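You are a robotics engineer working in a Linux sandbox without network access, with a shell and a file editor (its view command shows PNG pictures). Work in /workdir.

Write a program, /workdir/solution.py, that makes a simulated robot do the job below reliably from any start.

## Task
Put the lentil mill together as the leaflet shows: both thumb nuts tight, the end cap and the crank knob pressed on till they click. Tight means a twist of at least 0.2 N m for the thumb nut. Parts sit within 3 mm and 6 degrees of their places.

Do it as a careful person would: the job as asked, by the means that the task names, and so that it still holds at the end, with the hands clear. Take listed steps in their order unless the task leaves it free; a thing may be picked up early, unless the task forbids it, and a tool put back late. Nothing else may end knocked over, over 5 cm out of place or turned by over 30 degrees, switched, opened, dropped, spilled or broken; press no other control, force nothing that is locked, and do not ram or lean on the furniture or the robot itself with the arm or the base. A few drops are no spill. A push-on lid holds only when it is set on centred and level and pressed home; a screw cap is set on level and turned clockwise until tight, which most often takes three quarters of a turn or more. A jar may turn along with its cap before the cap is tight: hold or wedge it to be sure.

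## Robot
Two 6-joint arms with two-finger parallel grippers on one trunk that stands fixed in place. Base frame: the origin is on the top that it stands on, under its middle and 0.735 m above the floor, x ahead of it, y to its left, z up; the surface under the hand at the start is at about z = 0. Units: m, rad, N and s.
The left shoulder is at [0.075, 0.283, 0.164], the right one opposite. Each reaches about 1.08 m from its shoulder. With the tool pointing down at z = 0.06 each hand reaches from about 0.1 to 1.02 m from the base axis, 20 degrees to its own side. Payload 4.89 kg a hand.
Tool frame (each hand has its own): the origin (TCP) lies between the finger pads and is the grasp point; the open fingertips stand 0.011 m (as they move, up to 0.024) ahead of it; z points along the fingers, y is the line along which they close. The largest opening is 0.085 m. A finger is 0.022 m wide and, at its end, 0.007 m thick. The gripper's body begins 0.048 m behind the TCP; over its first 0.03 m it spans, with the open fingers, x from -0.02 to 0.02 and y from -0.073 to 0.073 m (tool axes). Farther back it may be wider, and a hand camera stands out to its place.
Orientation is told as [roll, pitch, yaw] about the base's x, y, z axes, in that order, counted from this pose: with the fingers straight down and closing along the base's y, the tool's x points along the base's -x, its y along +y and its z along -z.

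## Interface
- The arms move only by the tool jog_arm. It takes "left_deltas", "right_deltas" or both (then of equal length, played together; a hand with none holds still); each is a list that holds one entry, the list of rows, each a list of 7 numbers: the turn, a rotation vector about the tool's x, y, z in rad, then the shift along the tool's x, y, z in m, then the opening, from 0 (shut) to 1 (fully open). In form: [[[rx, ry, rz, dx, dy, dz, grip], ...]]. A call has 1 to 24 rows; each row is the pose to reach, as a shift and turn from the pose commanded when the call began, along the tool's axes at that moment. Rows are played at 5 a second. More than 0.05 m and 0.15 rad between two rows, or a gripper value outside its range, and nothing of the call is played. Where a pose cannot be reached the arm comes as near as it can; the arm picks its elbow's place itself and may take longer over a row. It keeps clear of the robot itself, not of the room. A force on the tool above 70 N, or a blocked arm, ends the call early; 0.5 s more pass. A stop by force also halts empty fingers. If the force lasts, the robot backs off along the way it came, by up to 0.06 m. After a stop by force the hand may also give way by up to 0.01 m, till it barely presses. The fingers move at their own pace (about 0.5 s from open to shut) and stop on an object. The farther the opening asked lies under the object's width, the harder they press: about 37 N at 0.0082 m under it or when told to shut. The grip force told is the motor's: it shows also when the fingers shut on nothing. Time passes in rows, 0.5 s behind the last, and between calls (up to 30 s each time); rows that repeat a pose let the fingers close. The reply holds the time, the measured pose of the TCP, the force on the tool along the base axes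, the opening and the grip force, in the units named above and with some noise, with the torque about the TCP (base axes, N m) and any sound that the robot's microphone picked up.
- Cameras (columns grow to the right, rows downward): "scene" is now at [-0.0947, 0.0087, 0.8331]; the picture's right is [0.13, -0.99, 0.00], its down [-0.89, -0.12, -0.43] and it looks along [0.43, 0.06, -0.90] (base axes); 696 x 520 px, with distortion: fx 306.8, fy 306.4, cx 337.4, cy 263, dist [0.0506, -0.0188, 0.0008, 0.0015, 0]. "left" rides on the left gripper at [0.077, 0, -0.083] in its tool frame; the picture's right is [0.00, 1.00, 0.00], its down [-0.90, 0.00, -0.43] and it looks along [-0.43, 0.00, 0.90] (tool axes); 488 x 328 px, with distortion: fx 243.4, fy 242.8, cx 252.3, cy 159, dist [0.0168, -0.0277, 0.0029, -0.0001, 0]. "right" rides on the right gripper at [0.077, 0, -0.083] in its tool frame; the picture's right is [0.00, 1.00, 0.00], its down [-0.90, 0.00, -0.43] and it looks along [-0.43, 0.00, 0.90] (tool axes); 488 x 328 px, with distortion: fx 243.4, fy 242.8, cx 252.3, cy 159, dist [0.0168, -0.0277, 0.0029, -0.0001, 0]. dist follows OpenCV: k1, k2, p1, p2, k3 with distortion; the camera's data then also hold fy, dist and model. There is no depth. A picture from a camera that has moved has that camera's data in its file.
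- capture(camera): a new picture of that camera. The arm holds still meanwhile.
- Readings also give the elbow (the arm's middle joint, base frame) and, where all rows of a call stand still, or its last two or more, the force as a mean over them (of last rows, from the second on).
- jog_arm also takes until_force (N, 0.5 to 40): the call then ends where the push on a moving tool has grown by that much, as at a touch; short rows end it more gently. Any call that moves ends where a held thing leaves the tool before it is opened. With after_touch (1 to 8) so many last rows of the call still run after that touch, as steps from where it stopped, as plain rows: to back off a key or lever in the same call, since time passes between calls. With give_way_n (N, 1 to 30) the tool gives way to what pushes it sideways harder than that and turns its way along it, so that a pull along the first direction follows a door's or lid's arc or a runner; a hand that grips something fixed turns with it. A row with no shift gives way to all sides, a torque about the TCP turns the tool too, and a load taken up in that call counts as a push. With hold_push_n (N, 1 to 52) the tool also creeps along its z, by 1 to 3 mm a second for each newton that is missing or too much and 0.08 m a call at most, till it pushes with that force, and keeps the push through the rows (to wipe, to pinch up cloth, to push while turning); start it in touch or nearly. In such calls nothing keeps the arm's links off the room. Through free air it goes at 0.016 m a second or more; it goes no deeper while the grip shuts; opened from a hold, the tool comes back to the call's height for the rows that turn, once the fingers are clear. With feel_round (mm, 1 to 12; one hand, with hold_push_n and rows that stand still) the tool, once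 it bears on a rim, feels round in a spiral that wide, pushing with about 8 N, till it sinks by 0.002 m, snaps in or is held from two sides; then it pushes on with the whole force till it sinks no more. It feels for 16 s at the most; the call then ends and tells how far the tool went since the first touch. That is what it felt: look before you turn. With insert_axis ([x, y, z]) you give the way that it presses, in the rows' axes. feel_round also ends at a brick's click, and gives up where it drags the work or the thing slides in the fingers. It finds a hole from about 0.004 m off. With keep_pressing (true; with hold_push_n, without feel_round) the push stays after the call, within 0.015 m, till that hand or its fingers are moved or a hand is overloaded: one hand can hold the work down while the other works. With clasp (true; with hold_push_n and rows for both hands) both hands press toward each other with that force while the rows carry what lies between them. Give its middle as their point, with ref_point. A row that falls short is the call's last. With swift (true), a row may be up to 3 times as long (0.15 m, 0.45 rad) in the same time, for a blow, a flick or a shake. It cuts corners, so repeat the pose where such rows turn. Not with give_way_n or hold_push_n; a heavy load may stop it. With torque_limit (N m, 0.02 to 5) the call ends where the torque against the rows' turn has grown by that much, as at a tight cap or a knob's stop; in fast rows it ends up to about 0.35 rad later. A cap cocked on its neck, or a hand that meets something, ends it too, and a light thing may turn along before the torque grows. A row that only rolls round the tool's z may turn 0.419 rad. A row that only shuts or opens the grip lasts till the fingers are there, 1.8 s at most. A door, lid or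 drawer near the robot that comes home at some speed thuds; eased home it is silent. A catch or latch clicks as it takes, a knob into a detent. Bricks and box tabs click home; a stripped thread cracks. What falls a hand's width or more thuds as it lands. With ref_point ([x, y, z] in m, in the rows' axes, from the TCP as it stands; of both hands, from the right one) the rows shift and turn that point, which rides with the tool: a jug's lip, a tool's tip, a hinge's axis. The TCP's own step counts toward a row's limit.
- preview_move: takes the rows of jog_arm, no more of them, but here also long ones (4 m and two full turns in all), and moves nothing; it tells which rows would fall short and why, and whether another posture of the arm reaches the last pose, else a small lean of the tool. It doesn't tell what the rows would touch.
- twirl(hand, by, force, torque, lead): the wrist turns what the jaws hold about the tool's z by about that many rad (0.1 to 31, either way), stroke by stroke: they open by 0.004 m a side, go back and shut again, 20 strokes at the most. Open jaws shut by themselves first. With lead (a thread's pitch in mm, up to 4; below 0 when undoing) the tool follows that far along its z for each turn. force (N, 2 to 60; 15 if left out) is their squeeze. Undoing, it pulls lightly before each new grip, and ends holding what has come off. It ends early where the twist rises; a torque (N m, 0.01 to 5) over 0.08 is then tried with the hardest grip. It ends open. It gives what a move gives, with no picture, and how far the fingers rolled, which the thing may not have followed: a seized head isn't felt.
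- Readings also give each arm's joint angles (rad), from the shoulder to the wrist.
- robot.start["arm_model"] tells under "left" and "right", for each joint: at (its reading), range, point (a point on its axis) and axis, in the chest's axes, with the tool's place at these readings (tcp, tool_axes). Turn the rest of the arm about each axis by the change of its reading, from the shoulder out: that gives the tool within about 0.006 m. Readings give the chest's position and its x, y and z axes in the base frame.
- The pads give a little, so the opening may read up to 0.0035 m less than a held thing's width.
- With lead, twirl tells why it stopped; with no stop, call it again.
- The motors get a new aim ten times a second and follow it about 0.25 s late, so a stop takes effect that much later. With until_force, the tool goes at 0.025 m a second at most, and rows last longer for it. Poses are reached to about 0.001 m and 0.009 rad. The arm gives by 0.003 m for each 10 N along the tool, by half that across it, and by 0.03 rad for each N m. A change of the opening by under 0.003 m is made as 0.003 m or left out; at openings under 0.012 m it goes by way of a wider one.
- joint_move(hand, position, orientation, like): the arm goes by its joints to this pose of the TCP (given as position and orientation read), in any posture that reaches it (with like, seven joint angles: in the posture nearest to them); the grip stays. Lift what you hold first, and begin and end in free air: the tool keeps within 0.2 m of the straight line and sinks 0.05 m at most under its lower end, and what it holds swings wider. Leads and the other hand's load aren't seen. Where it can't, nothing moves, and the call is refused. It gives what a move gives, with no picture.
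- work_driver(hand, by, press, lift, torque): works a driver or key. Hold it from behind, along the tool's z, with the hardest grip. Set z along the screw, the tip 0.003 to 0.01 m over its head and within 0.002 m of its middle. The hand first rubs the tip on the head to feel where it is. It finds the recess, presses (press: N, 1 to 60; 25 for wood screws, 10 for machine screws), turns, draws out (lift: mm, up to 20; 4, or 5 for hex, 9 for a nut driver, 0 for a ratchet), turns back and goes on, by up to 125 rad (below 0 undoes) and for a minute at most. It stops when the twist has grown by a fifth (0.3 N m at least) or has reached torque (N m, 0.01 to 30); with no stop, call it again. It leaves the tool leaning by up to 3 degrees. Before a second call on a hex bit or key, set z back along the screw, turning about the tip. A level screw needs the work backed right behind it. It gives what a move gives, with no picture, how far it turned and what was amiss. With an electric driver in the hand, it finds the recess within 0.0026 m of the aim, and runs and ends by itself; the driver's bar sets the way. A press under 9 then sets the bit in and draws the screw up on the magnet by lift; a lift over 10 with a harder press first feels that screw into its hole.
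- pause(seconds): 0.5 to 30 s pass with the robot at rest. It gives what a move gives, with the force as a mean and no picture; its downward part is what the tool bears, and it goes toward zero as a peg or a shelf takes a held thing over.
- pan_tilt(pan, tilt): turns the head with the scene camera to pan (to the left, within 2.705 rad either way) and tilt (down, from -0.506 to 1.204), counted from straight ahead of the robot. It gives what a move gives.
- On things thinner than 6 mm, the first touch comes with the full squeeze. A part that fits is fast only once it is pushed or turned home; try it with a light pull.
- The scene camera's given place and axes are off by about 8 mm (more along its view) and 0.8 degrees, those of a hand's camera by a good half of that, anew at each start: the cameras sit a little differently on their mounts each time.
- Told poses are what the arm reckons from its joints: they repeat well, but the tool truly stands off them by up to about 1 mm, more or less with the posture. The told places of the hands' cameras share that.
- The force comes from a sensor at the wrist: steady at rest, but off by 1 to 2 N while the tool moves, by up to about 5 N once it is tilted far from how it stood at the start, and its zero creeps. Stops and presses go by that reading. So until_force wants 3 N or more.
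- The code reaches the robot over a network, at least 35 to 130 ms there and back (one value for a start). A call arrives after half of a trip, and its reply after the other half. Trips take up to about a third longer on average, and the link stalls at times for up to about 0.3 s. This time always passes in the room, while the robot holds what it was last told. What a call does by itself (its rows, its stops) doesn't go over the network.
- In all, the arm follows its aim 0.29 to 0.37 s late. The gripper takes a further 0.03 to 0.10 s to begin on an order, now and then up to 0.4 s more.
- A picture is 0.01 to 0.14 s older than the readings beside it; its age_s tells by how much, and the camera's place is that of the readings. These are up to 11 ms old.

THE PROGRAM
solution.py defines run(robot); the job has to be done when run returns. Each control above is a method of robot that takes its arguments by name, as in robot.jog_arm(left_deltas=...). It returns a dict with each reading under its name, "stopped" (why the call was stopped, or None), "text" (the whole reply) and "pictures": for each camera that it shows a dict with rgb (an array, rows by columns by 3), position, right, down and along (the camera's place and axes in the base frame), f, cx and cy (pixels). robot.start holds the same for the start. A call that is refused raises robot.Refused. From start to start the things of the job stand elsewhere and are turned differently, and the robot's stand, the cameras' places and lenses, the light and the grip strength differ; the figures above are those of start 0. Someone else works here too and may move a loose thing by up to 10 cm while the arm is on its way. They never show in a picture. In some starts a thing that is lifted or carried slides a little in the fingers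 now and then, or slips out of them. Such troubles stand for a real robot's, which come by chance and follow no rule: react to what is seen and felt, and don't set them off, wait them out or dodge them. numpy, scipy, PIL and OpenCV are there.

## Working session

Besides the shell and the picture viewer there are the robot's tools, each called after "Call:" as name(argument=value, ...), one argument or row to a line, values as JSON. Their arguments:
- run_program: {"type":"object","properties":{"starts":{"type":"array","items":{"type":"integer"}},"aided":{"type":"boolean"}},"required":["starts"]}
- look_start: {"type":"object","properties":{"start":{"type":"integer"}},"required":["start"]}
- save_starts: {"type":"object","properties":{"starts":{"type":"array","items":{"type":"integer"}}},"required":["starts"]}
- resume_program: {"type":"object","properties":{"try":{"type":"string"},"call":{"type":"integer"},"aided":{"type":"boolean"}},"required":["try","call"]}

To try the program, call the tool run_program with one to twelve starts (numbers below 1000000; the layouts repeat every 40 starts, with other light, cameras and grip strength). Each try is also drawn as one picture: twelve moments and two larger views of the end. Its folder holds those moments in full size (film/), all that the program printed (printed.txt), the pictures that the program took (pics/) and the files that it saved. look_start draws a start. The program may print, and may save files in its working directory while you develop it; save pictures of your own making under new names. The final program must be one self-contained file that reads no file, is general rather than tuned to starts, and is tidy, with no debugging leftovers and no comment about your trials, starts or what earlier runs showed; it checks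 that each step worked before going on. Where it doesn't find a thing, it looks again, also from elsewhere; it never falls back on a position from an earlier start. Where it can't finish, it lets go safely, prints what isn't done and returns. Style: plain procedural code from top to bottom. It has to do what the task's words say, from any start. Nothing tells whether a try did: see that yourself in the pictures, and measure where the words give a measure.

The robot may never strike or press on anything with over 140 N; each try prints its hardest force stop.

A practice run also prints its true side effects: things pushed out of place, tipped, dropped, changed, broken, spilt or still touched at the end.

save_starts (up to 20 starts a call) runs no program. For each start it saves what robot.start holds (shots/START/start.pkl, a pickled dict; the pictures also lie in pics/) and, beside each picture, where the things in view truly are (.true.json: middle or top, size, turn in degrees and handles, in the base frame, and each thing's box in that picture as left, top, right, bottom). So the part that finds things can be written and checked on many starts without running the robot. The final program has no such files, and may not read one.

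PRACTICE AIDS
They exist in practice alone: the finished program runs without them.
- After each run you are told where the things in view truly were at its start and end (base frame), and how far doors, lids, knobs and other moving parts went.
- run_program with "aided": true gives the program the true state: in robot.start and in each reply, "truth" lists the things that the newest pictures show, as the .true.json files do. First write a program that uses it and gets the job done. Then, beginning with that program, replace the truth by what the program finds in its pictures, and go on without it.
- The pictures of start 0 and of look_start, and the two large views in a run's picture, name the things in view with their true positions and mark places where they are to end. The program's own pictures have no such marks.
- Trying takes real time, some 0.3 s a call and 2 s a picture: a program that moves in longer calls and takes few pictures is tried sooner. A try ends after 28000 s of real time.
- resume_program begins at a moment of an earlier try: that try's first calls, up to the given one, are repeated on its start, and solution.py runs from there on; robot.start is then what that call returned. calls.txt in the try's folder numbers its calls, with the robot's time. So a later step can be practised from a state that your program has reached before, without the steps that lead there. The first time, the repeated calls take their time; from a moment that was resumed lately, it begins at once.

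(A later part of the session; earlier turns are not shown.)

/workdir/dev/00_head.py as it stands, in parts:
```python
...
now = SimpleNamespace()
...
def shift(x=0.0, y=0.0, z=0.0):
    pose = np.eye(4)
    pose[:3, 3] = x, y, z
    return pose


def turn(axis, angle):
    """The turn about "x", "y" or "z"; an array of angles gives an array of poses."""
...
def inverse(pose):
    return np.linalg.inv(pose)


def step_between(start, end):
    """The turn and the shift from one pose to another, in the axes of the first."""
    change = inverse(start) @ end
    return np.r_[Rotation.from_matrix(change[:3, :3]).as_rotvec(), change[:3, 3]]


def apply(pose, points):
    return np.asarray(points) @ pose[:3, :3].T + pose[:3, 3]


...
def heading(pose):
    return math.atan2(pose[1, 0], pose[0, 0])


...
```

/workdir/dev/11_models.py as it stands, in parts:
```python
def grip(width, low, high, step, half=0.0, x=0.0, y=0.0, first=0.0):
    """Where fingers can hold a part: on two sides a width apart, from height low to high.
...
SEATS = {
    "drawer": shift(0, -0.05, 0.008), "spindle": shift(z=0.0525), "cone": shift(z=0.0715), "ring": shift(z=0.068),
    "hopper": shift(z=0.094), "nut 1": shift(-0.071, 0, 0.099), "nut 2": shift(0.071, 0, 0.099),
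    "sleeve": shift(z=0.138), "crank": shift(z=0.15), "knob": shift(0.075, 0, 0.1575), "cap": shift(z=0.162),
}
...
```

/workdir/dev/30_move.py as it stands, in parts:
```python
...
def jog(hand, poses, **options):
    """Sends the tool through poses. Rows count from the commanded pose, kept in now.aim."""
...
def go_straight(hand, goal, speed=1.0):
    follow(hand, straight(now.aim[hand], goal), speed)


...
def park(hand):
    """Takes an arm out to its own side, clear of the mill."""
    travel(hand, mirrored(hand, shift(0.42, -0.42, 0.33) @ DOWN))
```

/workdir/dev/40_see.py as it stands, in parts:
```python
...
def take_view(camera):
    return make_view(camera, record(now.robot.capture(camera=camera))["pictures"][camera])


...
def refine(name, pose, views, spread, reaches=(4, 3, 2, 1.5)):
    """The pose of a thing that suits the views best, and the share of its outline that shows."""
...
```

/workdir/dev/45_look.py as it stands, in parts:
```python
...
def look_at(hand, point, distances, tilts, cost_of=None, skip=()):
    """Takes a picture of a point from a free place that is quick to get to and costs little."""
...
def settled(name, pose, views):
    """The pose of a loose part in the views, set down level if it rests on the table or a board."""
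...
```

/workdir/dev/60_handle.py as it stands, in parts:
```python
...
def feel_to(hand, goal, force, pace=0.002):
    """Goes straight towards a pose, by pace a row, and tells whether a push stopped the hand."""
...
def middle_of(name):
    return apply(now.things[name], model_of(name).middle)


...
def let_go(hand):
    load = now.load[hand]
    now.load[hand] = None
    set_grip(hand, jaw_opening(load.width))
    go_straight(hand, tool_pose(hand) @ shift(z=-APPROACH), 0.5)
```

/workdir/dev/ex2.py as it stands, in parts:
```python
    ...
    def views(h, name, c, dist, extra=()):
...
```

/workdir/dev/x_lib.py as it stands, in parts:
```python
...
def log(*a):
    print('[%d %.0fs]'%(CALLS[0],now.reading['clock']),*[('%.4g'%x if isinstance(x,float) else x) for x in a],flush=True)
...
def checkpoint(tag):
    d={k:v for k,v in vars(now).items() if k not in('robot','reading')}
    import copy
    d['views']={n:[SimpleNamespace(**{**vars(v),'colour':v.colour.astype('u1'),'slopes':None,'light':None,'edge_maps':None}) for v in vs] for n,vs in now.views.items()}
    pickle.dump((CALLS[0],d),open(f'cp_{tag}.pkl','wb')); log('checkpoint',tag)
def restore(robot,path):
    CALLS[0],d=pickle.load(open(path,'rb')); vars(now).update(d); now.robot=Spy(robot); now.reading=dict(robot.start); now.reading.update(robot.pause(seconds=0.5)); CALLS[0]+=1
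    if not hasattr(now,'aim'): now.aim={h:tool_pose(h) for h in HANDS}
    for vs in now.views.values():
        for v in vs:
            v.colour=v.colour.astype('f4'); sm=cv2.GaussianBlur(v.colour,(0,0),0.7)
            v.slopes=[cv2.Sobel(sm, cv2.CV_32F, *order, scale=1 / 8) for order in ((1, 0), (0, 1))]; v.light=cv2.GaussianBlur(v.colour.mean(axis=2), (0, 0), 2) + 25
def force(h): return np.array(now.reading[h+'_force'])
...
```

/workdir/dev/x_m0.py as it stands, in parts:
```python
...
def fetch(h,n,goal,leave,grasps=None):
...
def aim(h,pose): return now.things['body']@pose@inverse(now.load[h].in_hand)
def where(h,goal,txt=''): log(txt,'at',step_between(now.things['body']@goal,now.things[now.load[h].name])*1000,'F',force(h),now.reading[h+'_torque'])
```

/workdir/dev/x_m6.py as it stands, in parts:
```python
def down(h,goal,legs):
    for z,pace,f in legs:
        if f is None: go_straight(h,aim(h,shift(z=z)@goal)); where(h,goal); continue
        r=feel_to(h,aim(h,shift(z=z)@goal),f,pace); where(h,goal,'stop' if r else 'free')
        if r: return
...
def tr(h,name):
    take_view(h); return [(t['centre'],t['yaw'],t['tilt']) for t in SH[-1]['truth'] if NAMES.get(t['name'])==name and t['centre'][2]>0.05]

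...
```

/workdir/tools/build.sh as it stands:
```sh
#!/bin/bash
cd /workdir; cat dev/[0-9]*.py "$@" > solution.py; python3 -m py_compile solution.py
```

```bash
cd /workdir && cat dev/x_m1.py dev/x_m2.py dev/x_m4.py dev/x_m5.py dev/x_m6.py tools/off.py
```

```text
def begin(robot):
    now.robot=Spy(robot); now.reading=dict(robot.start); now.opening={h:0.085 for h in HANDS}; now.load={h:None for h in HANDS}
    now.mount={c:np.eye(4) for c in('left','right','scene')}; now.seated=[]; now.things={}
    def truth(r):
        for t in r.get('truth') or []:
            if 'size' in t: TR[(t['name'],tuple(t['centre']))]=t
    truth(robot.start); from_truth(); ly=now.things['leaflet'][1,3]; now.back_wall=0.76; now.left_wall=round(ly/0.05)*0.05+0.68
    o=round(ly/0.05)*0.05; views=[]
    for h,ys in (('right',(-0.38,-0.13)),('left',(0.38,0.13))):
        now.opening[h]=0.0; now.tag='survey'
        for x,y in ((0.44,ys[1]),(0.44,ys[0]),(0.25,ys[0]),(0.25,ys[1])):
            views.append(look_at(h,(x,y+o,0),[0.32,0.35],[0],lambda _,j:abs(j[:,5]),skip=list(now.things))); truth(SH[-1])
        from_truth(); now.opening[h]=0.085; now.tag='body'
        views+=study_body(h)
        if h=='right': park(h)
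    things=now.things; now.things={'body':things['body']}
    log('calib',calibrate([v for v in views if in_sight(v,apply(inverse(v.told)@things['body'],[[0,0,.07]]))[0]]),[step_between(np.eye(4),now.mount[h])*1000 for h in HANDS])
    now.things={**things,**now.things}
    now.things['holder']=shift(*now.things['spindle'][:2,3],0.01)
    now.views={}
    for n in SEATS:
        c=middle_of(n); V=now.views[n]=[v for v in views if in_sight(v,apply(inverse(v.told),[c]))[0]]
        t=min((t for t in TR.values() if NAMES[t['name']]==kind_of(n)),key=lambda t:np.linalg.norm(t['centre']-c)); best=None; yaw=np.radians(t['yaw'])
        for d in (np.arange(12)*np.pi/6 if 3<t['tilt']<175 else [0]):
            T=shift(*c)@turn('z',d)@turn('x',np.radians(t['tilt']))@turn('z',yaw-d)@shift(*-model_of(n).middle)
            T,s=settled(n,T,V)
            if best is None or s>best[0]: best=s,T
        now.things[n]=best[1]; log(n,len(V),best[0],(middle_of(n)-c)*1000,np.degrees([heading(best[1]),lean(best[1])]),t['yaw'],t['tilt'])
    checkpoint('start')
def fetch(h,n,goal,leave,grasps=None):
    now.tag=n; c=middle_of(n); now.opening[h]=max(now.opening[h],0.05)
    now.views[n].append(look_at(h,c,[0.17,0.2,0.24],[0.5,0.7,0.3],skip=[n,'holder']))
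    b=now.things[n]; now.things[n],s=settled(n,b,now.views[n]); log('inspect',n,s,step_between(b,now.things[n])*1000)
    B=now.things['body']
    cost,g,goal=choose_grasp(h,n,now.things[n],alike(n,B@goal),B[:3,:3]@leave,grasps or grasps_of(kind_of(n)))
    log('grasp',cost,g.tilt,g.aside,(g.tool@shift(z=fingertip(g.width)))[:3,3]*1000)
    goal=inverse(B)@goal
    pick(h,n,g)
    study_load(h,[take_view(h)])
    travel(h,B@shift(*leave)@goal@g.tool)
    v=take_view(h); study_mill([v]); study_load(h,[v])
    return goal,g
def aim(h,pose): return now.things['body']@pose@inverse(now.load[h].in_hand)
def where(h,goal,txt=''): log(txt,'at',step_between(now.things['body']@goal,now.things[now.load[h].name])*1000,'F',force(h),now.reading[h+'_torque'])
def run(robot):
    begin(robot)
    h='left'
    goal,g=fetch(h,'drawer',SEATS['drawer']@shift(0,-0.045,0.002),np.array([0,-0.052,0.0]))
    checkpoint('drawer_hover')
    go_straight(h,aim(h,shift(y=-0.047)@goal)); where(h,goal)
    log(feel_to(h,aim(h,shift(y=-0.035)@goal),6)); where(h,goal)
    log(feel_to(h,aim(h,goal),8,0.005)); where(h,goal)
    log(feel_to(h,aim(h,shift(z=-0.002)@goal),4)); where(h,goal)
    let_go(h); take_view(h)
    checkpoint('drawer_half')
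    B=now.things['body']
    now.opening[h]=0
    P=lambda y:B@shift(0,y,0.024)@turn('z',heading(inverse(B)@tool_pose(h)@DOWN))@DOWN@shift(z=-fingertip(0))
    travel(h,P(-0.05-0.045-0.0256-0.011-0.008))
    log(feel_to(h,P(-0.05-0.0256-0.011+0.004),8,0.004),step_between(B,tool_pose(h))*1000,force(h))
    go_straight(h,B@shift(0,-0.008,0.05)@inverse(B)@tool_pose(h))
    now.things['drawer']=B@SEATS['drawer']; now.seated.append('drawer')
    checkpoint('drawer')
    goal,g=fetch(h,'spindle',SEATS['spindle'],np.array([0,0,0.035]))
    checkpoint('spindle_hover')
    go_straight(h,aim(h,shift(z=0.019)@goal)); where(h,goal)
    log(feel_to(h,aim(h,shift(z=-0.003)@goal),6)); where(h,goal)
    let_go(h); take_view(h); now.seated.append('spindle')
    checkpoint('spindle')
def down(h,goal,legs):
    for z,pace,f in legs:
        if f is None: go_straight(h,aim(h,shift(z=z)@goal)); where(h,goal); continue
        r=feel_to(h,aim(h,shift(z=z)@goal),f,pace); where(h,goal,'stop' if r else 'free')
        if r: return
def run(robot):
    restore(robot,'/workdir/runs/012_start20/cp_cone.pkl')
    h='left'
    goal,g=fetch(h,'ring',SEATS['ring'],np.array([0,0,0.12]))
    checkpoint('ring_hover')
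    down(h,goal,[(0.035,0,None)]); v=take_view(h); study_mill([v]); study_load(h,[v])
    down(h,goal,[(0.012,0,None),(-0.003,0.002,6)])
    let_go(h); take_view(h); now.seated.append('ring'); park(h)
    checkpoint('ring')
    h='right'
    goal,g=fetch(h,'hopper',SEATS['hopper'],np.array([0,0,0.095]))
    checkpoint('hopper_hover')
    down(h,goal,[(0.055,0,None),(0.022,0.004,6),(-0.003,0.002,6)])
    let_go(h); take_view(h); now.seated.append('hopper')
    checkpoint('hopper')
    goal,g=fetch(h,'nut 1',SEATS['nut 1'],np.array([0,0,0.03]),[g for g in grasps_of('nut') if g.tilt==0 and g.aside==0 and g.spot==0])
    checkpoint('nut_hover')
    down(h,goal,[(0.016,0,None),(0,0.001,4)])
    checkpoint('nut_on')
def down(h,goal,legs):
    for z,pace,f in legs:
        if f is None: go_straight(h,aim(h,shift(z=z)@goal)); where(h,goal); continue
        r=feel_to(h,aim(h,shift(z=z)@goal),f,pace); where(h,goal,'stop' if r else 'free')
        if r: return
def roll(hand, angle, sink=0.0, **options):
    count = math.ceil(abs(angle) / 0.4); grip=now.opening[hand]/FULL_OPENING
    rows=[[0,0,angle*k/count,0,0,sink*k/count,grip] for k in range(1,count+1)]
    return record(now.robot.jog_arm(**{hand+'_deltas':[rows]},**options))
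def tr(h,name):
    take_view(h); return [(t['centre'],t['yaw'],t['tilt']) for t in SH[-1]['truth'] if NAMES.get(t['name'])==name and t['centre'][2]>0.05]
def run(robot):
    restore(robot,'/workdir/runs/013_start20/cp_nut_on.pkl'); CALLS[0]=146
    h='right'; B=now.things['body']; now.load[h]=None; now.opening[h]=0.038
    go_straight(h,shift(z=0.05)@tool_pose(h)); now.things['nut 1']=B@SEATS['nut 1']; now.seated.append('nut 1')
    goal,g=fetch(h,'nut 2',SEATS['nut 2'],np.array([0,0,0.03]),[g for g in grasps_of('nut') if g.tilt==0 and g.aside==0 and g.spot==0 and g.tool[2,3]>0.033])
    down(h,goal,[(0.016,0,None),(0,0.001,4)]); now.load[h]=None
    done=0
    while done<32:
        a=min(33-done,2.7-joint_angles(h)[5])
        r=roll(h,a,a/6.283*0.001,torque_limit=0.15); done+=a
        log(done,tr(h,'nut'),step_between(B,tool_pose(h))[3:]*1000,force(h),r[h+'_torque'],joint_angles(h)[5])
        if r['stopped']: break
        set_grip(h,0.034)
        roll(h,(-2.7 if done<32 else 0)-joint_angles(h)[5]); set_grip(h,0.018)
    r=record(now.robot.twirl(hand=h,by=20,force=15,torque=0.3,lead=1.0)); log(tr(h,'nut'))
    now.opening[h]=0.038; go_straight(h,shift(z=0.05)@tool_pose(h)); now.things['nut 2']=now.things['body']@SEATS['nut 2']; now.seated.append('nut 2')
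    checkpoint('nuts')
    goal,g=fetch(h,'sleeve',SEATS['sleeve'],np.array([0,0,0.055]))
    down(h,goal,[(0.04,0,None),(-0.003,0.002,6)]); let_go(h); log(tr(h,'sleeve')); now.seated.append('sleeve')
    checkpoint('sleeve')
    goal,g=fetch(h,'crank',SEATS['crank'],np.array([0,0,0.045]))
    checkpoint('crank_hover')
    down(h,goal,[(0.028,0,None),(-0.003,0.002,6)]); let_go(h); log(tr(h,'crank')); now.seated.append('crank')
    checkpoint('crank')
    goal,g=fetch(h,'cap',SEATS['cap'],np.array([0,0,0.032]))
    checkpoint('cap_hover')
    down(h,goal,[(0.016,0,None),(-0.003,0.001,5)]); down(h,goal,[(-0.012,0.001,30)]); let_go(h); log(tr(h,'cap')); now.seated.append('cap')
    checkpoint('cap')
    n='knob'; c=middle_of(n); v=look_at(h,c,[.2],[.3],skip=[n]); now.things[n],s=settled(n,now.things[n],[v]); now.views[n]=[v]; log(s)
    goal,g=fetch(h,'knob',SEATS['knob'],np.array([0,0,0.032]))
    checkpoint('knob_hover')
    down(h,goal,[(0.018,0,None),(-0.003,0.001,5)]); down(h,goal,[(-0.012,0.001,30)]); let_go(h); log(tr(h,'knob')); now.seated.append('knob')
    park(h)
def down(h,goal,legs):
    for z,pace,f in legs:
        if f is None: go_straight(h,aim(h,shift(z=z)@goal)); where(h,goal); continue
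        r=feel_to(h,aim(h,shift(z=z)@goal),f,pace); where(h,goal,'stop' if r else 'free')
        if r: return
def roll(hand, angle, sink=0.0, **options):
    count = math.ceil(abs(angle) / 0.4); grip=now.opening[hand]/FULL_OPENING
    rows=[[0,0,angle*k/count,0,0,sink*k/count,grip] for k in range(1,count+1)]
    return record(now.robot.jog_arm(**{hand+'_deltas':[rows]},**options))
def tr(h,name):
    take_view(h); return [(t['centre'],t['yaw'],t['tilt']) for t in SH[-1]['truth'] if NAMES.get(t['name'])==name and t['centre'][2]>0.05]

def press(h,goal):
    for i in range(9):
        r=jog(h,[shift(z=-0.0007)@now.aim[h],shift(z=-0.0014)@now.aim[h]]); where(h,goal,r.get('heard'))
        if r.get('heard') or force(h)[2]>32: break
    jog(h,[shift(z=force(h)[2]*0.00033)@now.aim[h]]); where(h,goal,'eased')
def run(robot):
    restore(robot,'/workdir/runs/015_start20/cp_cap_hover.pkl'); h='right'
    goal=inverse(now.things['body'])@shift(z=-0.032)@now.things['cap']; goal=SEATS['cap']@turn('z',heading(goal))
    down(h,goal,[(0.016,0,None),(-0.003,0.001,5)]); press(h,goal); let_go(h); log(tr(h,'cap'),tr(h,'crank')); now.seated.append('cap')
    checkpoint('cap')
    n='knob'; c=middle_of(n); v=look_at(h,c,[.2],[.3],skip=[n]); now.things[n],s=settled(n,now.things[n],[v]); now.views[n]=[v]; log(s)
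    goal,g=fetch(h,'knob',SEATS['knob'],np.array([0,0,0.032]))
    v=take_view(h); c,s=refine('crank',now.things['crank'],[v],[.02,.05,.1,.001,.001,.001]); log('crank',s,step_between(now.things['body']@SEATS['crank'],c)*1000,tr(h,'crank'))
    checkpoint('knob_hover')
    goal=inverse(now.things['body'])@c@shift(.075,0,.0075)@turn('z',heading(goal))
    down(h,goal,[(0.018,0,None),(-0.003,0.001,5)]); press(h,goal); let_go(h); log(tr(h,'knob'),tr(h,'crank')); now.seated.append('knob')
    park(h)
def down(h,goal,legs):
    for z,pace,f in legs:
        if f is None: go_straight(h,aim(h,shift(z=z)@goal)); where(h,goal); continue
        r=feel_to(h,aim(h,shift(z=z)@goal),f,pace); where(h,goal,'stop' if r else 'free')
        if r: return
def roll(hand, angle, sink=0.0, **options):
    count = math.ceil(abs(angle) / 0.4); grip=now.opening[hand]/FULL_OPENING
    rows=[[0,0,angle*k/count,0,0,sink*k/count,grip] for k in range(1,count+1)]
    return record(now.robot.jog_arm(**{hand+'_deltas':[rows]},**options))
def tr(h,name):
    take_view(h); return [(t['centre'],t['yaw'],t['tilt']) for t in SH[-1]['truth'] if NAMES.get(t['name'])==name and t['centre'][2]>0.05]

def press(h,goal):
    for i in range(16):
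        r=jog(h,[shift(z=-0.0007)@now.aim[h],shift(z=-0.0014)@now.aim[h]]); where(h,goal,r.get('heard'))
        if r.get('heard') or force(h)[2]>32: break
    jog(h,[shift(z=force(h)[2]*0.00033)@now.aim[h]]); where(h,goal,'eased')

def run(robot):
    restore(robot,'/workdir/runs/016_start20/cp_knob_hover.pkl'); h='right'; CALLS[0]=297; now.load[h]=None; now.aim={k:tool_pose(k) for k in HANDS}
    B=now.things['body']; SAG=lambda a:shift(z=.006)@turn('y',a)@shift(z=-.006)
    C=now.things['crank']=B@SEATS['crank']@turn('z',.02)@SAG(.07); now.things['knob']=C@shift(.075,0,.009); now.opening[h]=0.06
    P=np.array([C@shift(.075,0,.0255)@turn('z',a)@turn('y',-math.pi/2)@turn('z',s*math.pi/2)@shift(z=0.006-fingertip(.049)) for a in np.radians(np.arange(-120,121,15)) for s in(1,-1)])
    g=np.minimum(gap_at(h,P),gap_at(h,P@shift(z=-.04))); c=posture_cost(h,P@turn('x',0))
    log(g*1000,c)
    c=np.where(g>0.002,0.3*(joints_for(h,P)[0][:,4]-1.57)**2+.08*joints_for(h,P)[0][:,5]**2,9); P=P[c.argmin()]; log(c.argmin(),joints_for(h,P[None])[0])
    travel(h,P@shift(z=-0.04)); take_view(h); f0=force(h)
    feel_to(h,P,4,0.003); log(step_between(P,tool_pose(h))*1000); take_view(h)
    for w in (0.052,0.047,0.043,0.0):
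        r=set_grip(h,w); log(r.get('heard'),r[h+'_gripper_width'],r[h+'_gripper_force'],force(h)-f0)
        if r.get('heard'): break
    take_view(h); set_grip(h,0.06)
    go_straight(h,P@shift(z=-0.04),0.5); log(tr(h,'knob'),tr(h,'crank'),tr(h,'cap'))
import glob,pickle,sys,time
for f in sorted(glob.glob('/workdir/dev/[0-9]*.py')): exec(compile(open(f).read(),f,'exec'))
exec(open('/workdir/dev/x_lib.py').read())
sys.path.insert(0,'/workdir/tools')
from mont import mont
np.set_printoptions(precision=2,suppress=True,linewidth=170)
def load(run):
    sh=pickle.load(open(f'/workdir/runs/{run}/shots.pkl','rb')); TR.clear()
    now.mount={c:np.eye(4) for c in('left','right','scene')}; now.things={}; now.load={h:None for h in HANDS}
    vs=[]
    for s in sh:
        now.reading=s['reading']; v=make_view(s['cam'],s['pic']); v.tag=s['tag']; v.reading=s['reading']; vs.append(v)
        for t in s.get('truth') or []:
            if 'size' in t: TR[(t['name'],tuple(t['centre']))]=t
    return vs
def overlay(view,shape,pose,size=300,pad=1.25,both=False,text='',gam=0.6):
    C=inverse(camera_pose(view))@pose
    sh=outline(view,shape,C); px=to_pixels(view,apply(C,shape.points[sh])); al=to_pixels(view,apply(C,shape.corners))
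    c=(al.min(0)+al.max(0))/2; r=np.ptp(al,axis=0).max()/2*pad+3; k=size/(2*r)
    M=np.array([[k,0,size/2-k*c[0]],[0,k,size/2-k*c[1]]])
    im=cv2.warpAffine(view.colour,M,(size,size),flags=cv2.INTER_CUBIC)
    im=(255*(np.clip(im,0,255)/255.)**gam).astype('u1')
    for p in px@M[:,:2].T+M[:,2]: cv2.circle(im,(int(p[0]*4),int(p[1]*4)),3,(0,255,0),-1,cv2.LINE_AA,2)
    im=im[::-1,::-1].copy(); cv2.putText(im,text,(2,12),0,0.42,(255,0,255),1)
    return im
def show(ims,cols,f='a'): cv2.imwrite(f'/workdir/pics/{f}.png',mont(ims,cols)[:,:,::-1])
def shots(run):
    out=[]
    with open(f'/workdir/runs/{run}/shots.pks','rb') as f:
        while True:
            try: out.append(pickle.load(f))
            except EOFError: return out
def state(s):
    now.reading=s['reading']; now.things=dict(s['things']); now.mount=s['mount']; now.load={h:l and SimpleNamespace(**l) for h,l in s['load'].items()}
    now.opening={h:s['reading'][h+'_gripper_width'] for h in HANDS}
    v=make_view(s['cam'],s['pic']); v.tag=s['tag']; v.call=s['call']; return v
```

View /workdir/start0/pics/000_scene.png

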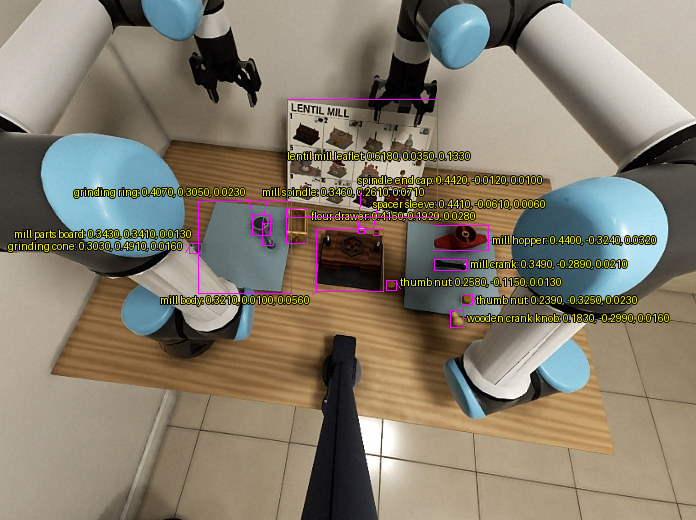

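```bash
cd /workdir && ls runs && ls runs/018_start20 runs/020_start20 && cat tools/mont.py && cat dev/x_survey.py && ls shots/3 shots/3/pics && cat shots/3/pics/*scene.true.json | head -c 1500
```

```text
002_start1
004_start1
005_start1
006_start1
007_start7
008_start7
009_start2
009_start20
010_start14
010_start16
010_start22
010_start24
010_start25
010_start28
010_start34
010_start39
011_start20
012_start20
013_start20
014_start20
015_start20
016_start20
017_start20
018_start20
019_start20
020_start20
runs/018_start20:
calls.txt
film
film.png
pics
printed.txt
shots.pks
solution.py

runs/020_start20:
calls.txt
film
film.png
printed.txt
solution.py
import pickle,sys,numpy as np,cv2
# usage: mont.py shots.pkl out.png cols scale idx... [rot]
def mont(ims,cols):
    h=max(i.shape[0] for i in ims); w=max(i.shape[1] for i in ims)
    rows=(len(ims)+cols-1)//cols
    M=np.zeros((rows*h,cols*w,3),np.uint8)
    for k,i in enumerate(ims): M[k//cols*h:k//cols*h+i.shape[0],k%cols*w:k%cols*w+i.shape[1]]=i
    return M
if __name__=='__main__':
    a=sys.argv
    sh=pickle.load(open(a[1],'rb')); cols=int(a[3]); sc=float(a[4])
    rot='rot' in a; gam='gam' in a
    crop=[x for x in a if x.startswith('crop=')]
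    idx=[int(x) for x in a[5:] if x.lstrip('-').isdigit()] or range(len(sh))
    ims=[]
    for i in idx:
        im=sh[i]['pic']['rgb']
        if crop:
            l,t,r,b=map(int,crop[0][5:].split(',')); im=im[t:b,l:r]
        if gam: im=(255*(im/255.)**0.6).astype(np.uint8)
        if rot: im=im[::-1,::-1]
        im=cv2.resize(im,None,fx=sc,fy=sc,interpolation=cv2.INTER_CUBIC)
        cv2.putText(im,f"{i} {sh[i]['tag']}",(3,14),0,0.45,(0,255,0),1)
        ims.append(im)
    cv2.imwrite(a[2],mont(ims,cols)[:,:,::-1])
import pickle,time
SH=[]
CAM=shift(0.0766,0,-0.0835)@turn('y',-0.4445)
def snap(cam,tag=''):
    r=record(now.robot.capture(camera=cam))
    SH.append(dict(tag=tag,cam=cam,pic=r['pictures'][cam],truth=r.get('truth'),reading={k:v for k,v in now.reading.items() if k not in('pictures','truth','text','arm_model')}))
    for t in r.get('truth') or []:
        if 'size' in t: TR[(t['name'],tuple(t['centre']))]=t
TR={}
NAMES={'mill body':'body','flour drawer':'drawer','mill spindle':'spindle','grinding cone':'cone','grinding ring':'ring','mill hopper':'hopper','spacer sleeve':'sleeve','mill crank':'crank','thumb nut':'nut','spindle end cap':'cap','wooden crank knob':'knob','lentil mill leaflet':'leaflet','mill parts board':'board'}
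def from_truth():
    now.things={}
    for i,t in enumerate(TR.values()):
        k=NAMES[t['name']]
        now.things[k+' %d'%i if k in('nut','board') else k]=shift(*t['centre'])@turn('z',np.radians(t['yaw']))@turn('x',np.radians(t['tilt']) if t['tilt']>40 else 0)@shift(*-MODELS[k].middle)@shift(z=-0.0075 if t['size'][2]==0.025 else 0)
def view(hand,target,az,tilt,dist):
    return shift(*target)@turn('z',az)@turn('y',-tilt)@DOWN@shift(z=-dist)@inverse(CAM)
def try_view(hand,target,az,tilt,dist,tag):
    for da in (0,0.3,-0.3,0.6,-0.6):
        T=view(hand,target,az+da,tilt,dist)
        if gap_at(hand,T[None])[0]>0.012:
            try: travel(hand,T)
            except Failed as e: print(tag,e); continue
            snap(hand,tag); return True
    return False
def park(h):
    travel(h,mirrored(h,shift(0.42,-0.42,0.33)@DOWN))
def run(robot):
    now.robot=robot; now.reading=dict(robot.start); now.opening={h:0.085 for h in HANDS}; now.load={h:None for h in HANDS}
    for t in robot.start['truth']:
        if 'size' in t: TR[(t['name'],tuple(t['centre']))]=t
    from_truth(); ly=now.things['leaflet'][1,3]; now.back_wall=0.76; now.left_wall=round(ly/0.05)*0.05+0.68
    t0=time.time(); tm={'jog':0,'cap':0}
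    def timed(k,f):
        def g(*a,**kw):
            t=time.time(); r=f(*a,**kw); tm[k]+=time.time()-t; return r
        return g
    global jog,snap
    jog=timed('jog',jog); snap=timed('cap',snap)
    o=round(ly/0.05)*0.05
    now.opening={h:0.0 for h in HANDS}
    for h,ys in (('right',(-0.38,-0.13)),('left',(0.38,0.13))):
        for x,y in ((0.44,ys[0]),(0.44,ys[1]),(0.25,ys[1]),(0.25,ys[0])):
            if not try_view(h,(x,y+o,0),0,0,0.32,'survey'): print('no survey',h,x,y)
        if h=='right': park(h)
    print('t %.0f %.0f'%(t0%10000,time.time()-t0),{k:round(v) for k,v in tm.items()})
    pickle.dump((SH),open('shots.pkl','wb'))
shots/3:
pics
start.pkl

shots/3/pics:
000_left.json
000_left.png
000_left.true.json
000_right.json
000_right.png
000_right.true.json
000_scene.json
000_scene.png
000_scene.true.json
{"time_s": 0.0, "things": [{"name": "mill body", "centre": [0.29, -0.003, 0.056], "size": [0.19, 0.16, 0.112], "yaw": -69.0, "tilt": 0, "foot_top_z": [0.0, 0.112], "box": [279, 233, 367, 318]}, {"name": "flour drawer", "centre": [0.432, 0.359, 0.031], "size": [0.06, 0.114, 0.042], "yaw": 79.0, "tilt": 0, "foot_top_z": [0.01, 0.052], "box": [169, 223, 205, 264]}, {"name": "mill spindle", "centre": [0.314, 0.211, 0.071], "size": [0.016, 0.016, 0.122], "yaw": -93.0, "tilt": 0, "foot_top_z": [0.01, 0.132], "box": [227, 254, 244, 277]}, {"name": "grinding cone", "centre": [0.182, 0.198, 0.022], "size": [0.033, 0.034, 0.023], "yaw": 59.0, "tilt": 0, "foot_top_z": [0.01, 0.033], "box": [239, 316, 253, 330]}, {"name": "grinding ring", "centre": [0.193, 0.351, 0.023], "size": [0.05, 0.058, 0.026], "yaw": 15.0, "tilt": 0, "foot_top_z": [0.01, 0.036], "box": [168, 312, 196, 337]}, {"name": "mill hopper", "centre": [0.458, -0.41, 0.032], "size": [0.166, 0.068, 0.044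], "yaw": 82.0, "tilt": 0, "foot_top_z": [0.01, 0.054], "box": [425, 194, 484, 221]}, {"name": "spacer sleeve", "centre": [0.222, -0.213, 0.01], "size": [0.018, 0.017, 0.012], "yaw": -68.0, "tilt": 39, "foot_top_z": [-0.002, 0.022], "box": [400, 288, 408, 296]}, {"name": "mill crank", "centre": [0.316, -0.354, 0.021], "size": [0.094, 0.02, 0.022], "yaw": -89.0, "tilt": 0, "foot_top_z": [0.01, 0.032], "box": [431, 249, 466, 260]}, {"name": "thumb nut", "centre": [0.214, -0.265, 0.023], "size": [0.025, 0.025, 0.026], "yaw": 143.
```

```bash
cd /workdir && cut -c1-170 runs/018_start20/printed.txt | tail -42; echo; cut -c1-170 runs/019_start20/printed.txt | tail -32; ls runs/015_start20/*.pkl; grep checkpoint runs/015_start20/printed.txt; tail -45 runs/018_start20/solution.py | tail -16
```

```text
[271 708s] crank 0.5412 [-0.04 70.33 -1.99 -0.45  0.11 -0.01] [ 75.84  -0.04 165.67]
[272 711s] err [-1.22  1.21  6.56 -0.1  -0.34  0.48]
[272 711s]  at [-6.13 -0.38 -2.88 -0.34 -0.59 17.81] F [-1.6 -1.7  2.4] [0.3, -0.34, -0.07]
[273 711s] load knob 0.5408 [-0.34  3.33 -2.09 -0.24  0.15 -0.53] [9.91 9.04 9.43 0.54 0.14 0.69]
   <274 jog_arm> stopped in row 12 (right hand): touch
[274 714s]  at [-5.82  1.01  1.13  0.31 -0.29  8.96] F [-1.3 -2.   2.2] [0.27, -0.3, -0.13]
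[275 715s] None at [-5.82  1.01  1.13 -0.57  0.35  8.05] F [-1.5 -2.   2.1] [0.28, -0.31, -0.1]
[276 716s] None at [-5.53  1.13  1.17  0.15 -0.55  5.98] F [-1.6 -1.6  2.4] [0.27, -0.32, -0.1]
[277 718s] None at [-5.53  1.13  1.17  0.2  -0.66  4.98] F [-1.7 -1.6  2.8] [0.32, -0.36, -0.07]
[278 719s] None at [-5.78  1.07  2.13  0.15 -0.45  3.07] F [-1.5 -2.1  3.1] [0.35, -0.37, -0.12]
[279 720s] None at [-5.47  1.25  3.16  0.13 -0.49  2.47] F [-1.4 -2.5  3.4] [0.31, -0.31, -0.12]
[280 721s] None at [-4.97  1.38  1.23 -0.09 -0.75  1.49] F [-1.2 -2.8  5. ] [0.31, -0.28, -0.11]
[281 722s] None at [-5.2   3.46  1.21 -0.33 -1.02 -0.15] F [-1.1 -3.8  6.5] [0.32, -0.27, -0.12]
[282 723s] None at [-4.64  3.71  1.27 -0.42 -1.5  -1.01] F [-1.6 -3.6  7. ] [0.25, -0.21, -0.05]
[283 724s] None at [-5.5   4.55  4.16 -0.27 -1.89 -1.78] F [-0.7 -5.8  8.4] [0.25, -0.22, -0.08]
[284 726s] None at [-5.9   7.61  3.14 -1.01 -1.93 -2.9 ] F [-1.4 -5.1 10.4] [0.23, -0.22, 0.02]
[285 727s] None at [-5.35  7.85  3.2  -1.14 -2.11 -3.48] F [-1.6 -5.7 12.1] [0.26, -0.21, 0.04]
[286 728s] None at [-5.23  8.95  2.22 -1.27 -2.22 -4.35] F [-1.5 -5.4 13.1] [0.23, -0.18, 0.01]
[287 729s] None at [-5.99 10.9   4.13 -1.72 -2.7  -5.17] F [-1.9 -5.6 14.6] [0.2, -0.15, 0.07]
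[288 730s] None at [-6.88 11.68  6.03 -1.58 -2.73 -6.26] F [-1.1 -7.8 15.7] [0.14, -0.11, 0.02]
[289 731s] None at [-1.92 10.51  3.58 -1.41 -2.66 -6.91] F [-0.3 -8.6 18.3] [0.29, -0.05, -0.04]
[290 732s] None at [-0.13 10.24  3.78 -1.36 -2.91 -7.5 ] F [-0.8 -8.3 19.9] [0.38, -0.03, -0.02]
[291 733s] eased at [-4.51  6.08  4.28 -1.38 -2.39 -5.  ] F [-1.3 -4.8  6.3] [0.15, -0.21, -0.02]
[293 737s] err [-0.   -0.    0.    0.38  0.12  0.57]
[295 737s] [([0.35, -0.061, 0.174], 36.0, 4)] [([0.346, -0.021, 0.159], -85.0, 4)]
[296 742s] err [-2.01  7.    2.01 -0.5  -0.5   1.2 ]

[298 748s] err [-0.67 -6.11 -6.46  0.38  0.17 -1.02]
[300 753s] None [-0.19 -0.56  3.97] [ 0.5 -0.3  3.4]
[301 754s] None [-0.4  -0.49  4.27] [ 0.6 -0.7  4.4]
[302 755s] None [-0.15 -0.05  5.51] [ 0.5 -1.1  5.9]
[303 756s] None [-0.23 -0.32  6.39] [ 0.9 -1.5  7.5]
[304 758s] None [-0.39 -0.77  6.86] [ 0.6 -3.1  9.4]
[305 759s] None [-0.29 -0.9   7.35] [ 1.  -5.4 11.6]
[306 760s] None [-0.47 -1.16  8.04] [ 0.9 -6.3 14.2]
[307 761s] None [-0.64 -1.52  8.61] [ 0.6 -6.6 16.8]
[308 762s] None [-1.17 -1.28  8.83] [ 1.  -8.2 17.7]
[309 763s] None [-1.67 -1.37  9.52] [ 0.9 -8.9 20.4]
   <310 jog_arm> heard: snap, pop
[310 764s] snap, pop [-1.07 -1.44 11.32] [ 2.1 -8.1 20.1]
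[313 766s] [([0.351, -0.061, 0.172], 36.0, 5)] [([0.347, -0.022, 0.159], -84.0, 5)]
runs/015_start20/cp_cap_hover.pkl
runs/015_start20/cp_crank.pkl
runs/015_start20/cp_crank_hover.pkl
runs/015_start20/cp_nuts.pkl
runs/015_start20/cp_sleeve.pkl
[198 578s] checkpoint nuts
[214 609s] checkpoint sleeve
[225 630s] checkpoint crank_hover
[230 639s] checkpoint crank
[242 666s] checkpoint cap_hover
def press(h,goal):
    for i in range(16):
        r=jog(h,[shift(z=-0.0007)@now.aim[h],shift(z=-0.0014)@now.aim[h]]); where(h,goal,r.get('heard'))
        if r.get('heard') or force(h)[2]>32: break
    jog(h,[shift(z=force(h)[2]*0.00033)@now.aim[h]]); where(h,goal,'eased')

def run(robot):
    restore(robot,'/workdir/runs/016_start20/cp_knob_hover.pkl'); h='right'
    B=now.things['body']; SAG=lambda a:shift(z=.006)@turn('y',a)@shift(z=-.006)
    v=take_view(h); c,s=refine('crank',B@SEATS['crank']@SAG(.07),[v],[.01,.01,.1,.0005,.0005,.0005]); log('crank',s,step_between(B@SEATS['crank'],c)*1000,apply(inverse(B)@c,[.075,0,.021])*1000)
    goal=inverse(B)@c@shift(.075,0,.0075); goal=goal@turn('z',heading(inverse(B@goal)@now.things['knob']))
    go_straight(h,aim(h,goal@shift(z=0.018))); where(h,goal)
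    v=take_view(h); study_load(h,[v])
    feel_to(h,aim(h,goal@shift(z=-0.003)),4,0.001); where(h,goal)
    press(h,goal); let_go(h); log(tr(h,'knob'),tr(h,'crank')); now.seated.append('knob')
    park(h)
```

```bash
cd /workdir && head -22 dev/x_m6.py | sed -n 1,19p > dev/x_m7.py && cat >> dev/x_m7.py <<'EOF'

def press(h,goal,n=24,lim=32):
    for i in range(n):
        r=jog(h,[shift(z=-0.001)@now.aim[h],shift(z=-0.002)@now.aim[h]]); where(h,goal,r.get('heard'))
        if r.get('heard') or force(h)[2]>lim: break
    jog(h,[shift(z=force(h)[2]*0.00033)@now.aim[h]]); where(h,goal,'eased')
def run(robot):
    restore(robot,'/workdir/runs/015_start20/cp_crank.pkl'); h='right'
    B=now.things['body']; SAG=lambda a:shift(z=.006)@turn('y',a)@shift(z=-.006)
    now.things['crank']=B@SEATS['crank']@SAG(.07)
    n='knob'; c=middle_of(n); v=look_at(h,c,[.2],[.3],skip=[n]); now.things[n],s=settled(n,now.things[n],[v]); now.views[n]=[v]; log(s)
    goal,g=fetch(h,'knob',SEATS['knob'],np.array([0,0,0.032])); B=now.things['body']
    v=take_view(h); c,s=refine('crank',B@SEATS['crank']@SAG(.07),[v],[.01,.03,.1,.0005,.0005,.0005]); log('crank',s,step_between(B@SEATS['crank'],c)*1000,apply(inverse(B)@c,[.075,0,.021])*1000)
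    goal=inverse(B)@c@shift(.075,0,.0075); goal=goal@turn('z',heading(inverse(B@goal)@now.things['knob']))
    go_straight(h,aim(h,goal@shift(z=0.018))); where(h,goal)
    feel_to(h,aim(h,goal@shift(z=-0.003)),4,0.001); where(h,goal)
    checkpoint('knob_on')
    press(h,goal); let_go(h); log(tr(h,'knob'),tr(h,'crank')); now.seated.append('knob')
    checkpoint('knob')
    goal,g=fetch(h,'cap',SEATS['cap'],np.array([0,0,0.032]))
    down(h,goal,[(0.016,0,None),(-0.003,0.001,5)]); press(h,goal); let_go(h); log(tr(h,'cap'),tr(h,'crank'),tr(h,'knob')); now.seated.append('cap')
    park(h)
EOF
sed -i 's/^def begin(robot):/def begin(robot):/; s/now.seated=\[\]; now.things={}$/now.seated=[]; now.things={}; now.aim={h:tool_pose(h) for h in HANDS}/' dev/x_m0.py; tools/build.sh dev/x_lib.py dev/x_m0.py dev/x_m7.py; sed -n 229,233p runs/015_start20/calls.txt | cut -c1-150; head -3 runs/016_start20/printed.txt
```

```text
229 639.4 s jog_arm
230 639.6 s capture
231 644.8 s jog_arm
232 644.9 s capture
233 651.7 s jog_arm
[244 670s] err [-1.75 -0.46 -0.47  0.08  0.16  0.19]
[244 670s]  at [-1.63  0.91  0.    0.06 -0.23 15.83] F [ 0.  -0.5  0.6] [0.06, -0.06, -0.01]
   <245 jog_arm> stopped in row 18 (right hand): touchSorry: IndentationError: expected an indented block after function definition on line 1173 (solution.py, line 1175)
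```

Call:
resume_program(
  try="015_start20",
  call=230,
  aided=true,
)

```text
start 20: the program crashed; ended at 640 s after 0 calls; force stops 0; side effects: none; picture: runs/021_start20/film.png
truly, at the start (base frame, m): mill body middle [0.323, 0.014, 0.056], turned -86.0 degrees; flour drawer middle [0.345, 0.394, 0.031], turned 89.0 degrees; mill spindle middle [0.34, 0.22, 0.071], turned -90.0 degrees; grinding cone middle [0.21, 0.287, 0.022], turned -14.0 degrees; grinding ring middle [0.235, 0.382, 0.023], turned -93.0 degrees; mill hopper middle [0.442, -0.332, 0.032], turned -103.0 degrees; spacer sleeve middle [0.275, -0.281, 0.016], turned 179.0 degrees; mill crank middle [0.336, -0.288, 0.021], turned -97.0 degrees; thumb nut middle [0.218, -0.151, 0.023], turned 3.0 degrees; thumb nut middle [0.443, -0.096, 0.013], turned 100.0 degrees; spindle end cap middle [0.282, -0.49, 0.01], turned 149.0 degrees; wooden crank knob middle [0.321, -0.152, 0.024], turned 17.0 degrees; lentil mill leaflet middle [0.617, 0.006, 0.133], turned -89.0 degrees; mill parts board middle [0.34, 0.3, 0.013], turned -90.0 degrees; mill parts board middle [0.331, -0.291, 0.005], turned -97.0 degrees
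truly, at the end (base frame, m): mill body middle [0.323, 0.014, 0.056], turned -86.0 degrees; flour drawer middle [0.324, 0.014, 0.029], turned -86.0 degrees; mill spindle middle [0.343, 0.016, 0.113], turned -147.0 degrees; grinding cone middle [0.343, 0.015, 0.083], turned -26.0 degrees; grinding ring middle [0.343, 0.015, 0.081], turned -147.0 degrees; mill hopper middle [0.343, 0.016, 0.116], turned -86.0 degrees; spacer sleeve middle [0.342, 0.015, 0.144], turned -131.0 degrees; mill crank middle [0.345, -0.022, 0.159], turned -87.0 degrees; thumb nut middle [0.338, 0.086, 0.112], turned -60.0 degrees; thumb nut middle [0.347, -0.055, 0.112], turned 107.0 degrees; spindle end cap middle [0.282, -0.49, 0.01], turned 149.0 degrees; wooden crank knob middle [0.324, -0.155, 0.024], turned -46.0 degrees; lentil mill leaflet middle [0.617, 0.006, 0.133], turned -89.0 degrees; mill parts board middle [0.34, 0.3, 0.013], turned -90.0 degrees; mill parts board middle [0.331, -0.291, 0.005], turned -97.0 degrees
Traceback (most recent call last):
  File "solution.py", line 1175
    def press(h,goal,n=24,lim=32):
    ^^^
IndentationError: expected an indented block after function definition on line 1173
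```

```bash
cd /workdir && sed -i '19,20{/def run/d}' dev/x_m7.py && sed -n 12,22p dev/x_m7.py | cut -c1-80; tools/build.sh dev/x_lib.py dev/x_m0.py dev/x_m7.py && echo ok
```

```text
def press(h,goal):
    for i in range(16):
        r=jog(h,[shift(z=-0.0007)@now.aim[h],shift(z=-0.0014)@now.aim[h]]); wher
        if r.get('heard') or force(h)[2]>32: break
    jog(h,[shift(z=force(h)[2]*0.00033)@now.aim[h]]); where(h,goal,'eased')


def press(h,goal,n=24,lim=32):
    for i in range(n):
        r=jog(h,[shift(z=-0.001)@now.aim[h],shift(z=-0.002)@now.aim[h]]); where(
ok
```

Call:
resume_program(
  try="015_start20",
  call=230,
  aided=true,
)

```text
start 20: the program ran to its end; ended at 738 s after 61 calls; force stops 0; side effects: none; picture: runs/022_start20/film.png
truly, at the start (base frame, m): mill body middle [0.323, 0.014, 0.056], turned -86.0 degrees; flour drawer middle [0.345, 0.394, 0.031], turned 89.0 degrees; mill spindle middle [0.34, 0.22, 0.071], turned -90.0 degrees; grinding cone middle [0.21, 0.287, 0.022], turned -14.0 degrees; grinding ring middle [0.235, 0.382, 0.023], turned -93.0 degrees; mill hopper middle [0.442, -0.332, 0.032], turned -103.0 degrees; spacer sleeve middle [0.275, -0.281, 0.016], turned 179.0 degrees; mill crank middle [0.336, -0.288, 0.021], turned -97.0 degrees; thumb nut middle [0.218, -0.151, 0.023], turned 3.0 degrees; thumb nut middle [0.443, -0.096, 0.013], turned 100.0 degrees; spindle end cap middle [0.282, -0.49, 0.01], turned 149.0 degrees; wooden crank knob middle [0.321, -0.152, 0.024], turned 17.0 degrees; lentil mill leaflet middle [0.617, 0.006, 0.133], turned -89.0 degrees; mill parts board middle [0.34, 0.3, 0.013], turned -90.0 degrees; mill parts board middle [0.331, -0.291, 0.005],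 turned -97.0 degrees
truly, at the end (base frame, m): mill body middle [0.323, 0.014, 0.056], turned -86.0 degrees; flour drawer middle [0.324, 0.014, 0.029], turned -86.0 degrees; grinding ring middle [0.343, 0.016, 0.081], turned -147.0 degrees; mill hopper middle [0.343, 0.016, 0.116], turned -86.0 degrees; mill crank middle [0.35, -0.021, 0.159], turned -79.0 degrees; thumb nut middle [0.338, 0.086, 0.112], turned -60.0 degrees; thumb nut middle [0.347, -0.055, 0.112], turned 107.0 degrees; spindle end cap middle [0.343, 0.016, 0.173], turned -115.0 degrees; wooden crank knob middle [0.357, -0.059, 0.173], turned 44.0 degrees; mill parts board middle [0.34, 0.3, 0.013], turned -90.0 degrees; mill parts board middle [0.331, -0.291, 0.005], turned -97.0 degrees; napkin middle [0.281, -0.594, 0.022], its own corners [[0.389, -0.596, 0.006], [0.291, -0.558, 0.001], [0.171, -0.568, 0.001], [0.26, -0.652, 0.001]], 16% lying open
t [ -0.58  18.16   6.04  -1.75  -3.28 -15.6 ] F [ -1.6 -11.1  16.7] [0.18, 0.03, -0.03]
[258 686s] None at [ -0.58  18.16   6.04  -1.91  -2.86 -17.62] F [ -0.8 -10.   16.9] [0.16, 0.04, 0.08]
[259 687s] None at [ -1.2   16.61   3.97  -1.96  -2.67 -19.36] F [-1.8 -7.4 17.5] [0.15, 0.0, 0.04]
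[260 688s] None at [ -1.2   16.61   3.97  -1.8   -2.66 -20.77] F [-1.3 -7.8 19.5] [0.16, -0.04, 0.0]
   <261 jog_arm> heard: snap
[261 689s] snap at [  2.5   15.14   4.39  -1.41  -2.44 -22.64] F [-1.4 -7.2 20.1] [0.46, 0.13, 0.14]
[262 690s] eased at [ -1.32   7.72   5.94  -1.27  -1.81 -20.1 ] F [-1.6 -5.7  7.4] [0.25, -0.17, -0.04]
[264 694s] err [ 0.09 -4.03 -0.27 -0.46  0.76 -0.41]
[266 694s] [([0.357, -0.06, 0.171], 44.0, 8)] [([0.35, -0.021, 0.16], -79.0, 8)]
[266 694s] checkpoint knob
[268 702s] err [-4.06 -1.51  7.32  2.2  -0.58  0.66]
[269 702s] inspect cap 0.5348 [-0.03  0.02 -7.25 -0.3  -0.01  0.03]
[269 702s] grasp 1.846 15 0 [ 0.62 -0.17  5.59]
[270 706s] err [ 0.03 -1.77 -0.01  1.79 -0.67  0.52]
[271 706s] pregrasp cap 0.5275 [ 0.01 -0.   -3.1   0.04 -0.03  0.02]
[272 708s] err [ 0.82 -1.77 -3.01  0.88 -0.65  0.38]
[274 711s] grip 0.0156 27.5 [-1.51 -1.77  5.69  0.88 -0.1   0.33]
[275 713s] err [-0.   -0.    0.    0.6  -0.37  0.16]
[276 713s] load cap 0.4548 [ 0.96  9.95  3.79 -0.65  0.45 -0.33] [ 9.77 22.6  29.42  1.08  0.17  1.38]
[278 720s] err [-6.21  0.65  0.61 -0.48 -1.45 -0.86]
[279 720s] mill 0.7642 [-0.33 -0.15 -0.64  0.91 -0.03  0.31]
[279 720s] load cap 0.5808 [ 0.71  5.56  2.49  0.38  0.24 -2.56] [ 9.01 19.03 28.11  0.97  0.14  1.28]
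[280 722s] err [-3.66  0.31 -0.94 -0.08  0.25 -0.64]
[280 722s]  at [-3.73  0.68 -0.04 -0.32 -0.29 16.59] F [-0.2 -0.6  0.9] [0.1, -0.07, 0.0]
   <281 jog_arm> stopped in row 19 (right hand): touch
[281 727s] stop at [-3.73  0.68 -0.04 -0.3  -0.13  2.3 ] F [-0.7 -1.1  1.9] [0.07, -0.11, 0.02]
[282 728s] None at [ 1.45  1.36 -0.74 -0.36  0.11  2.08] F [-1.4 -1.8  6.1] [0.12, -0.01, -0.01]
[283 729s] None at [ 1.97  3.29 -0.74 -0.64 -0.1   1.77] F [-1.8 -1.6 10.6] [0.06, -0.02, 0.02]
   <284 jog_arm> heard: snap
[284 730s] snap at [-2.28  2.37 -2.77 -0.22 -0.15  1.18] F [-3.8 -0.3 14.4] [0.04, 0.15, -0.02]
[285 731s] eased at [ 1.97  3.29 -0.74 -0.06 -0.15  1.27] F [-2.  -0.6  1.7] [0.08, 0.04, -0.01]
[287 734s] err [-0.   -0.   -0.   -0.56 -0.72  0.23]
[290 734s] [([0.343, 0.016, 0.173], -115.0, 0)] [([0.35, -0.021, 0.159], -79.0, 4)] [([0.357, -0.059, 0.173], 44.0, 4)]
[291 738s] err [ 0.  -2.   3.   0.6 -0.1 -1.2]
```

```bash
cd /workdir
python3 tools/mont.py runs/010_start16/shots.pkl pics/a.png 4 0.9 rot; python3 tools/mont.py runs/010_start34/shots.pkl pics/b.png 4 0.9 rot; python3 -c "
import cv2,numpy as np
cv2.imwrite('pics/a.png',np.vstack([cv2.imread('pics/a.png'),cv2.imread('pics/b.png')]))"
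```

```text
(no output)
```

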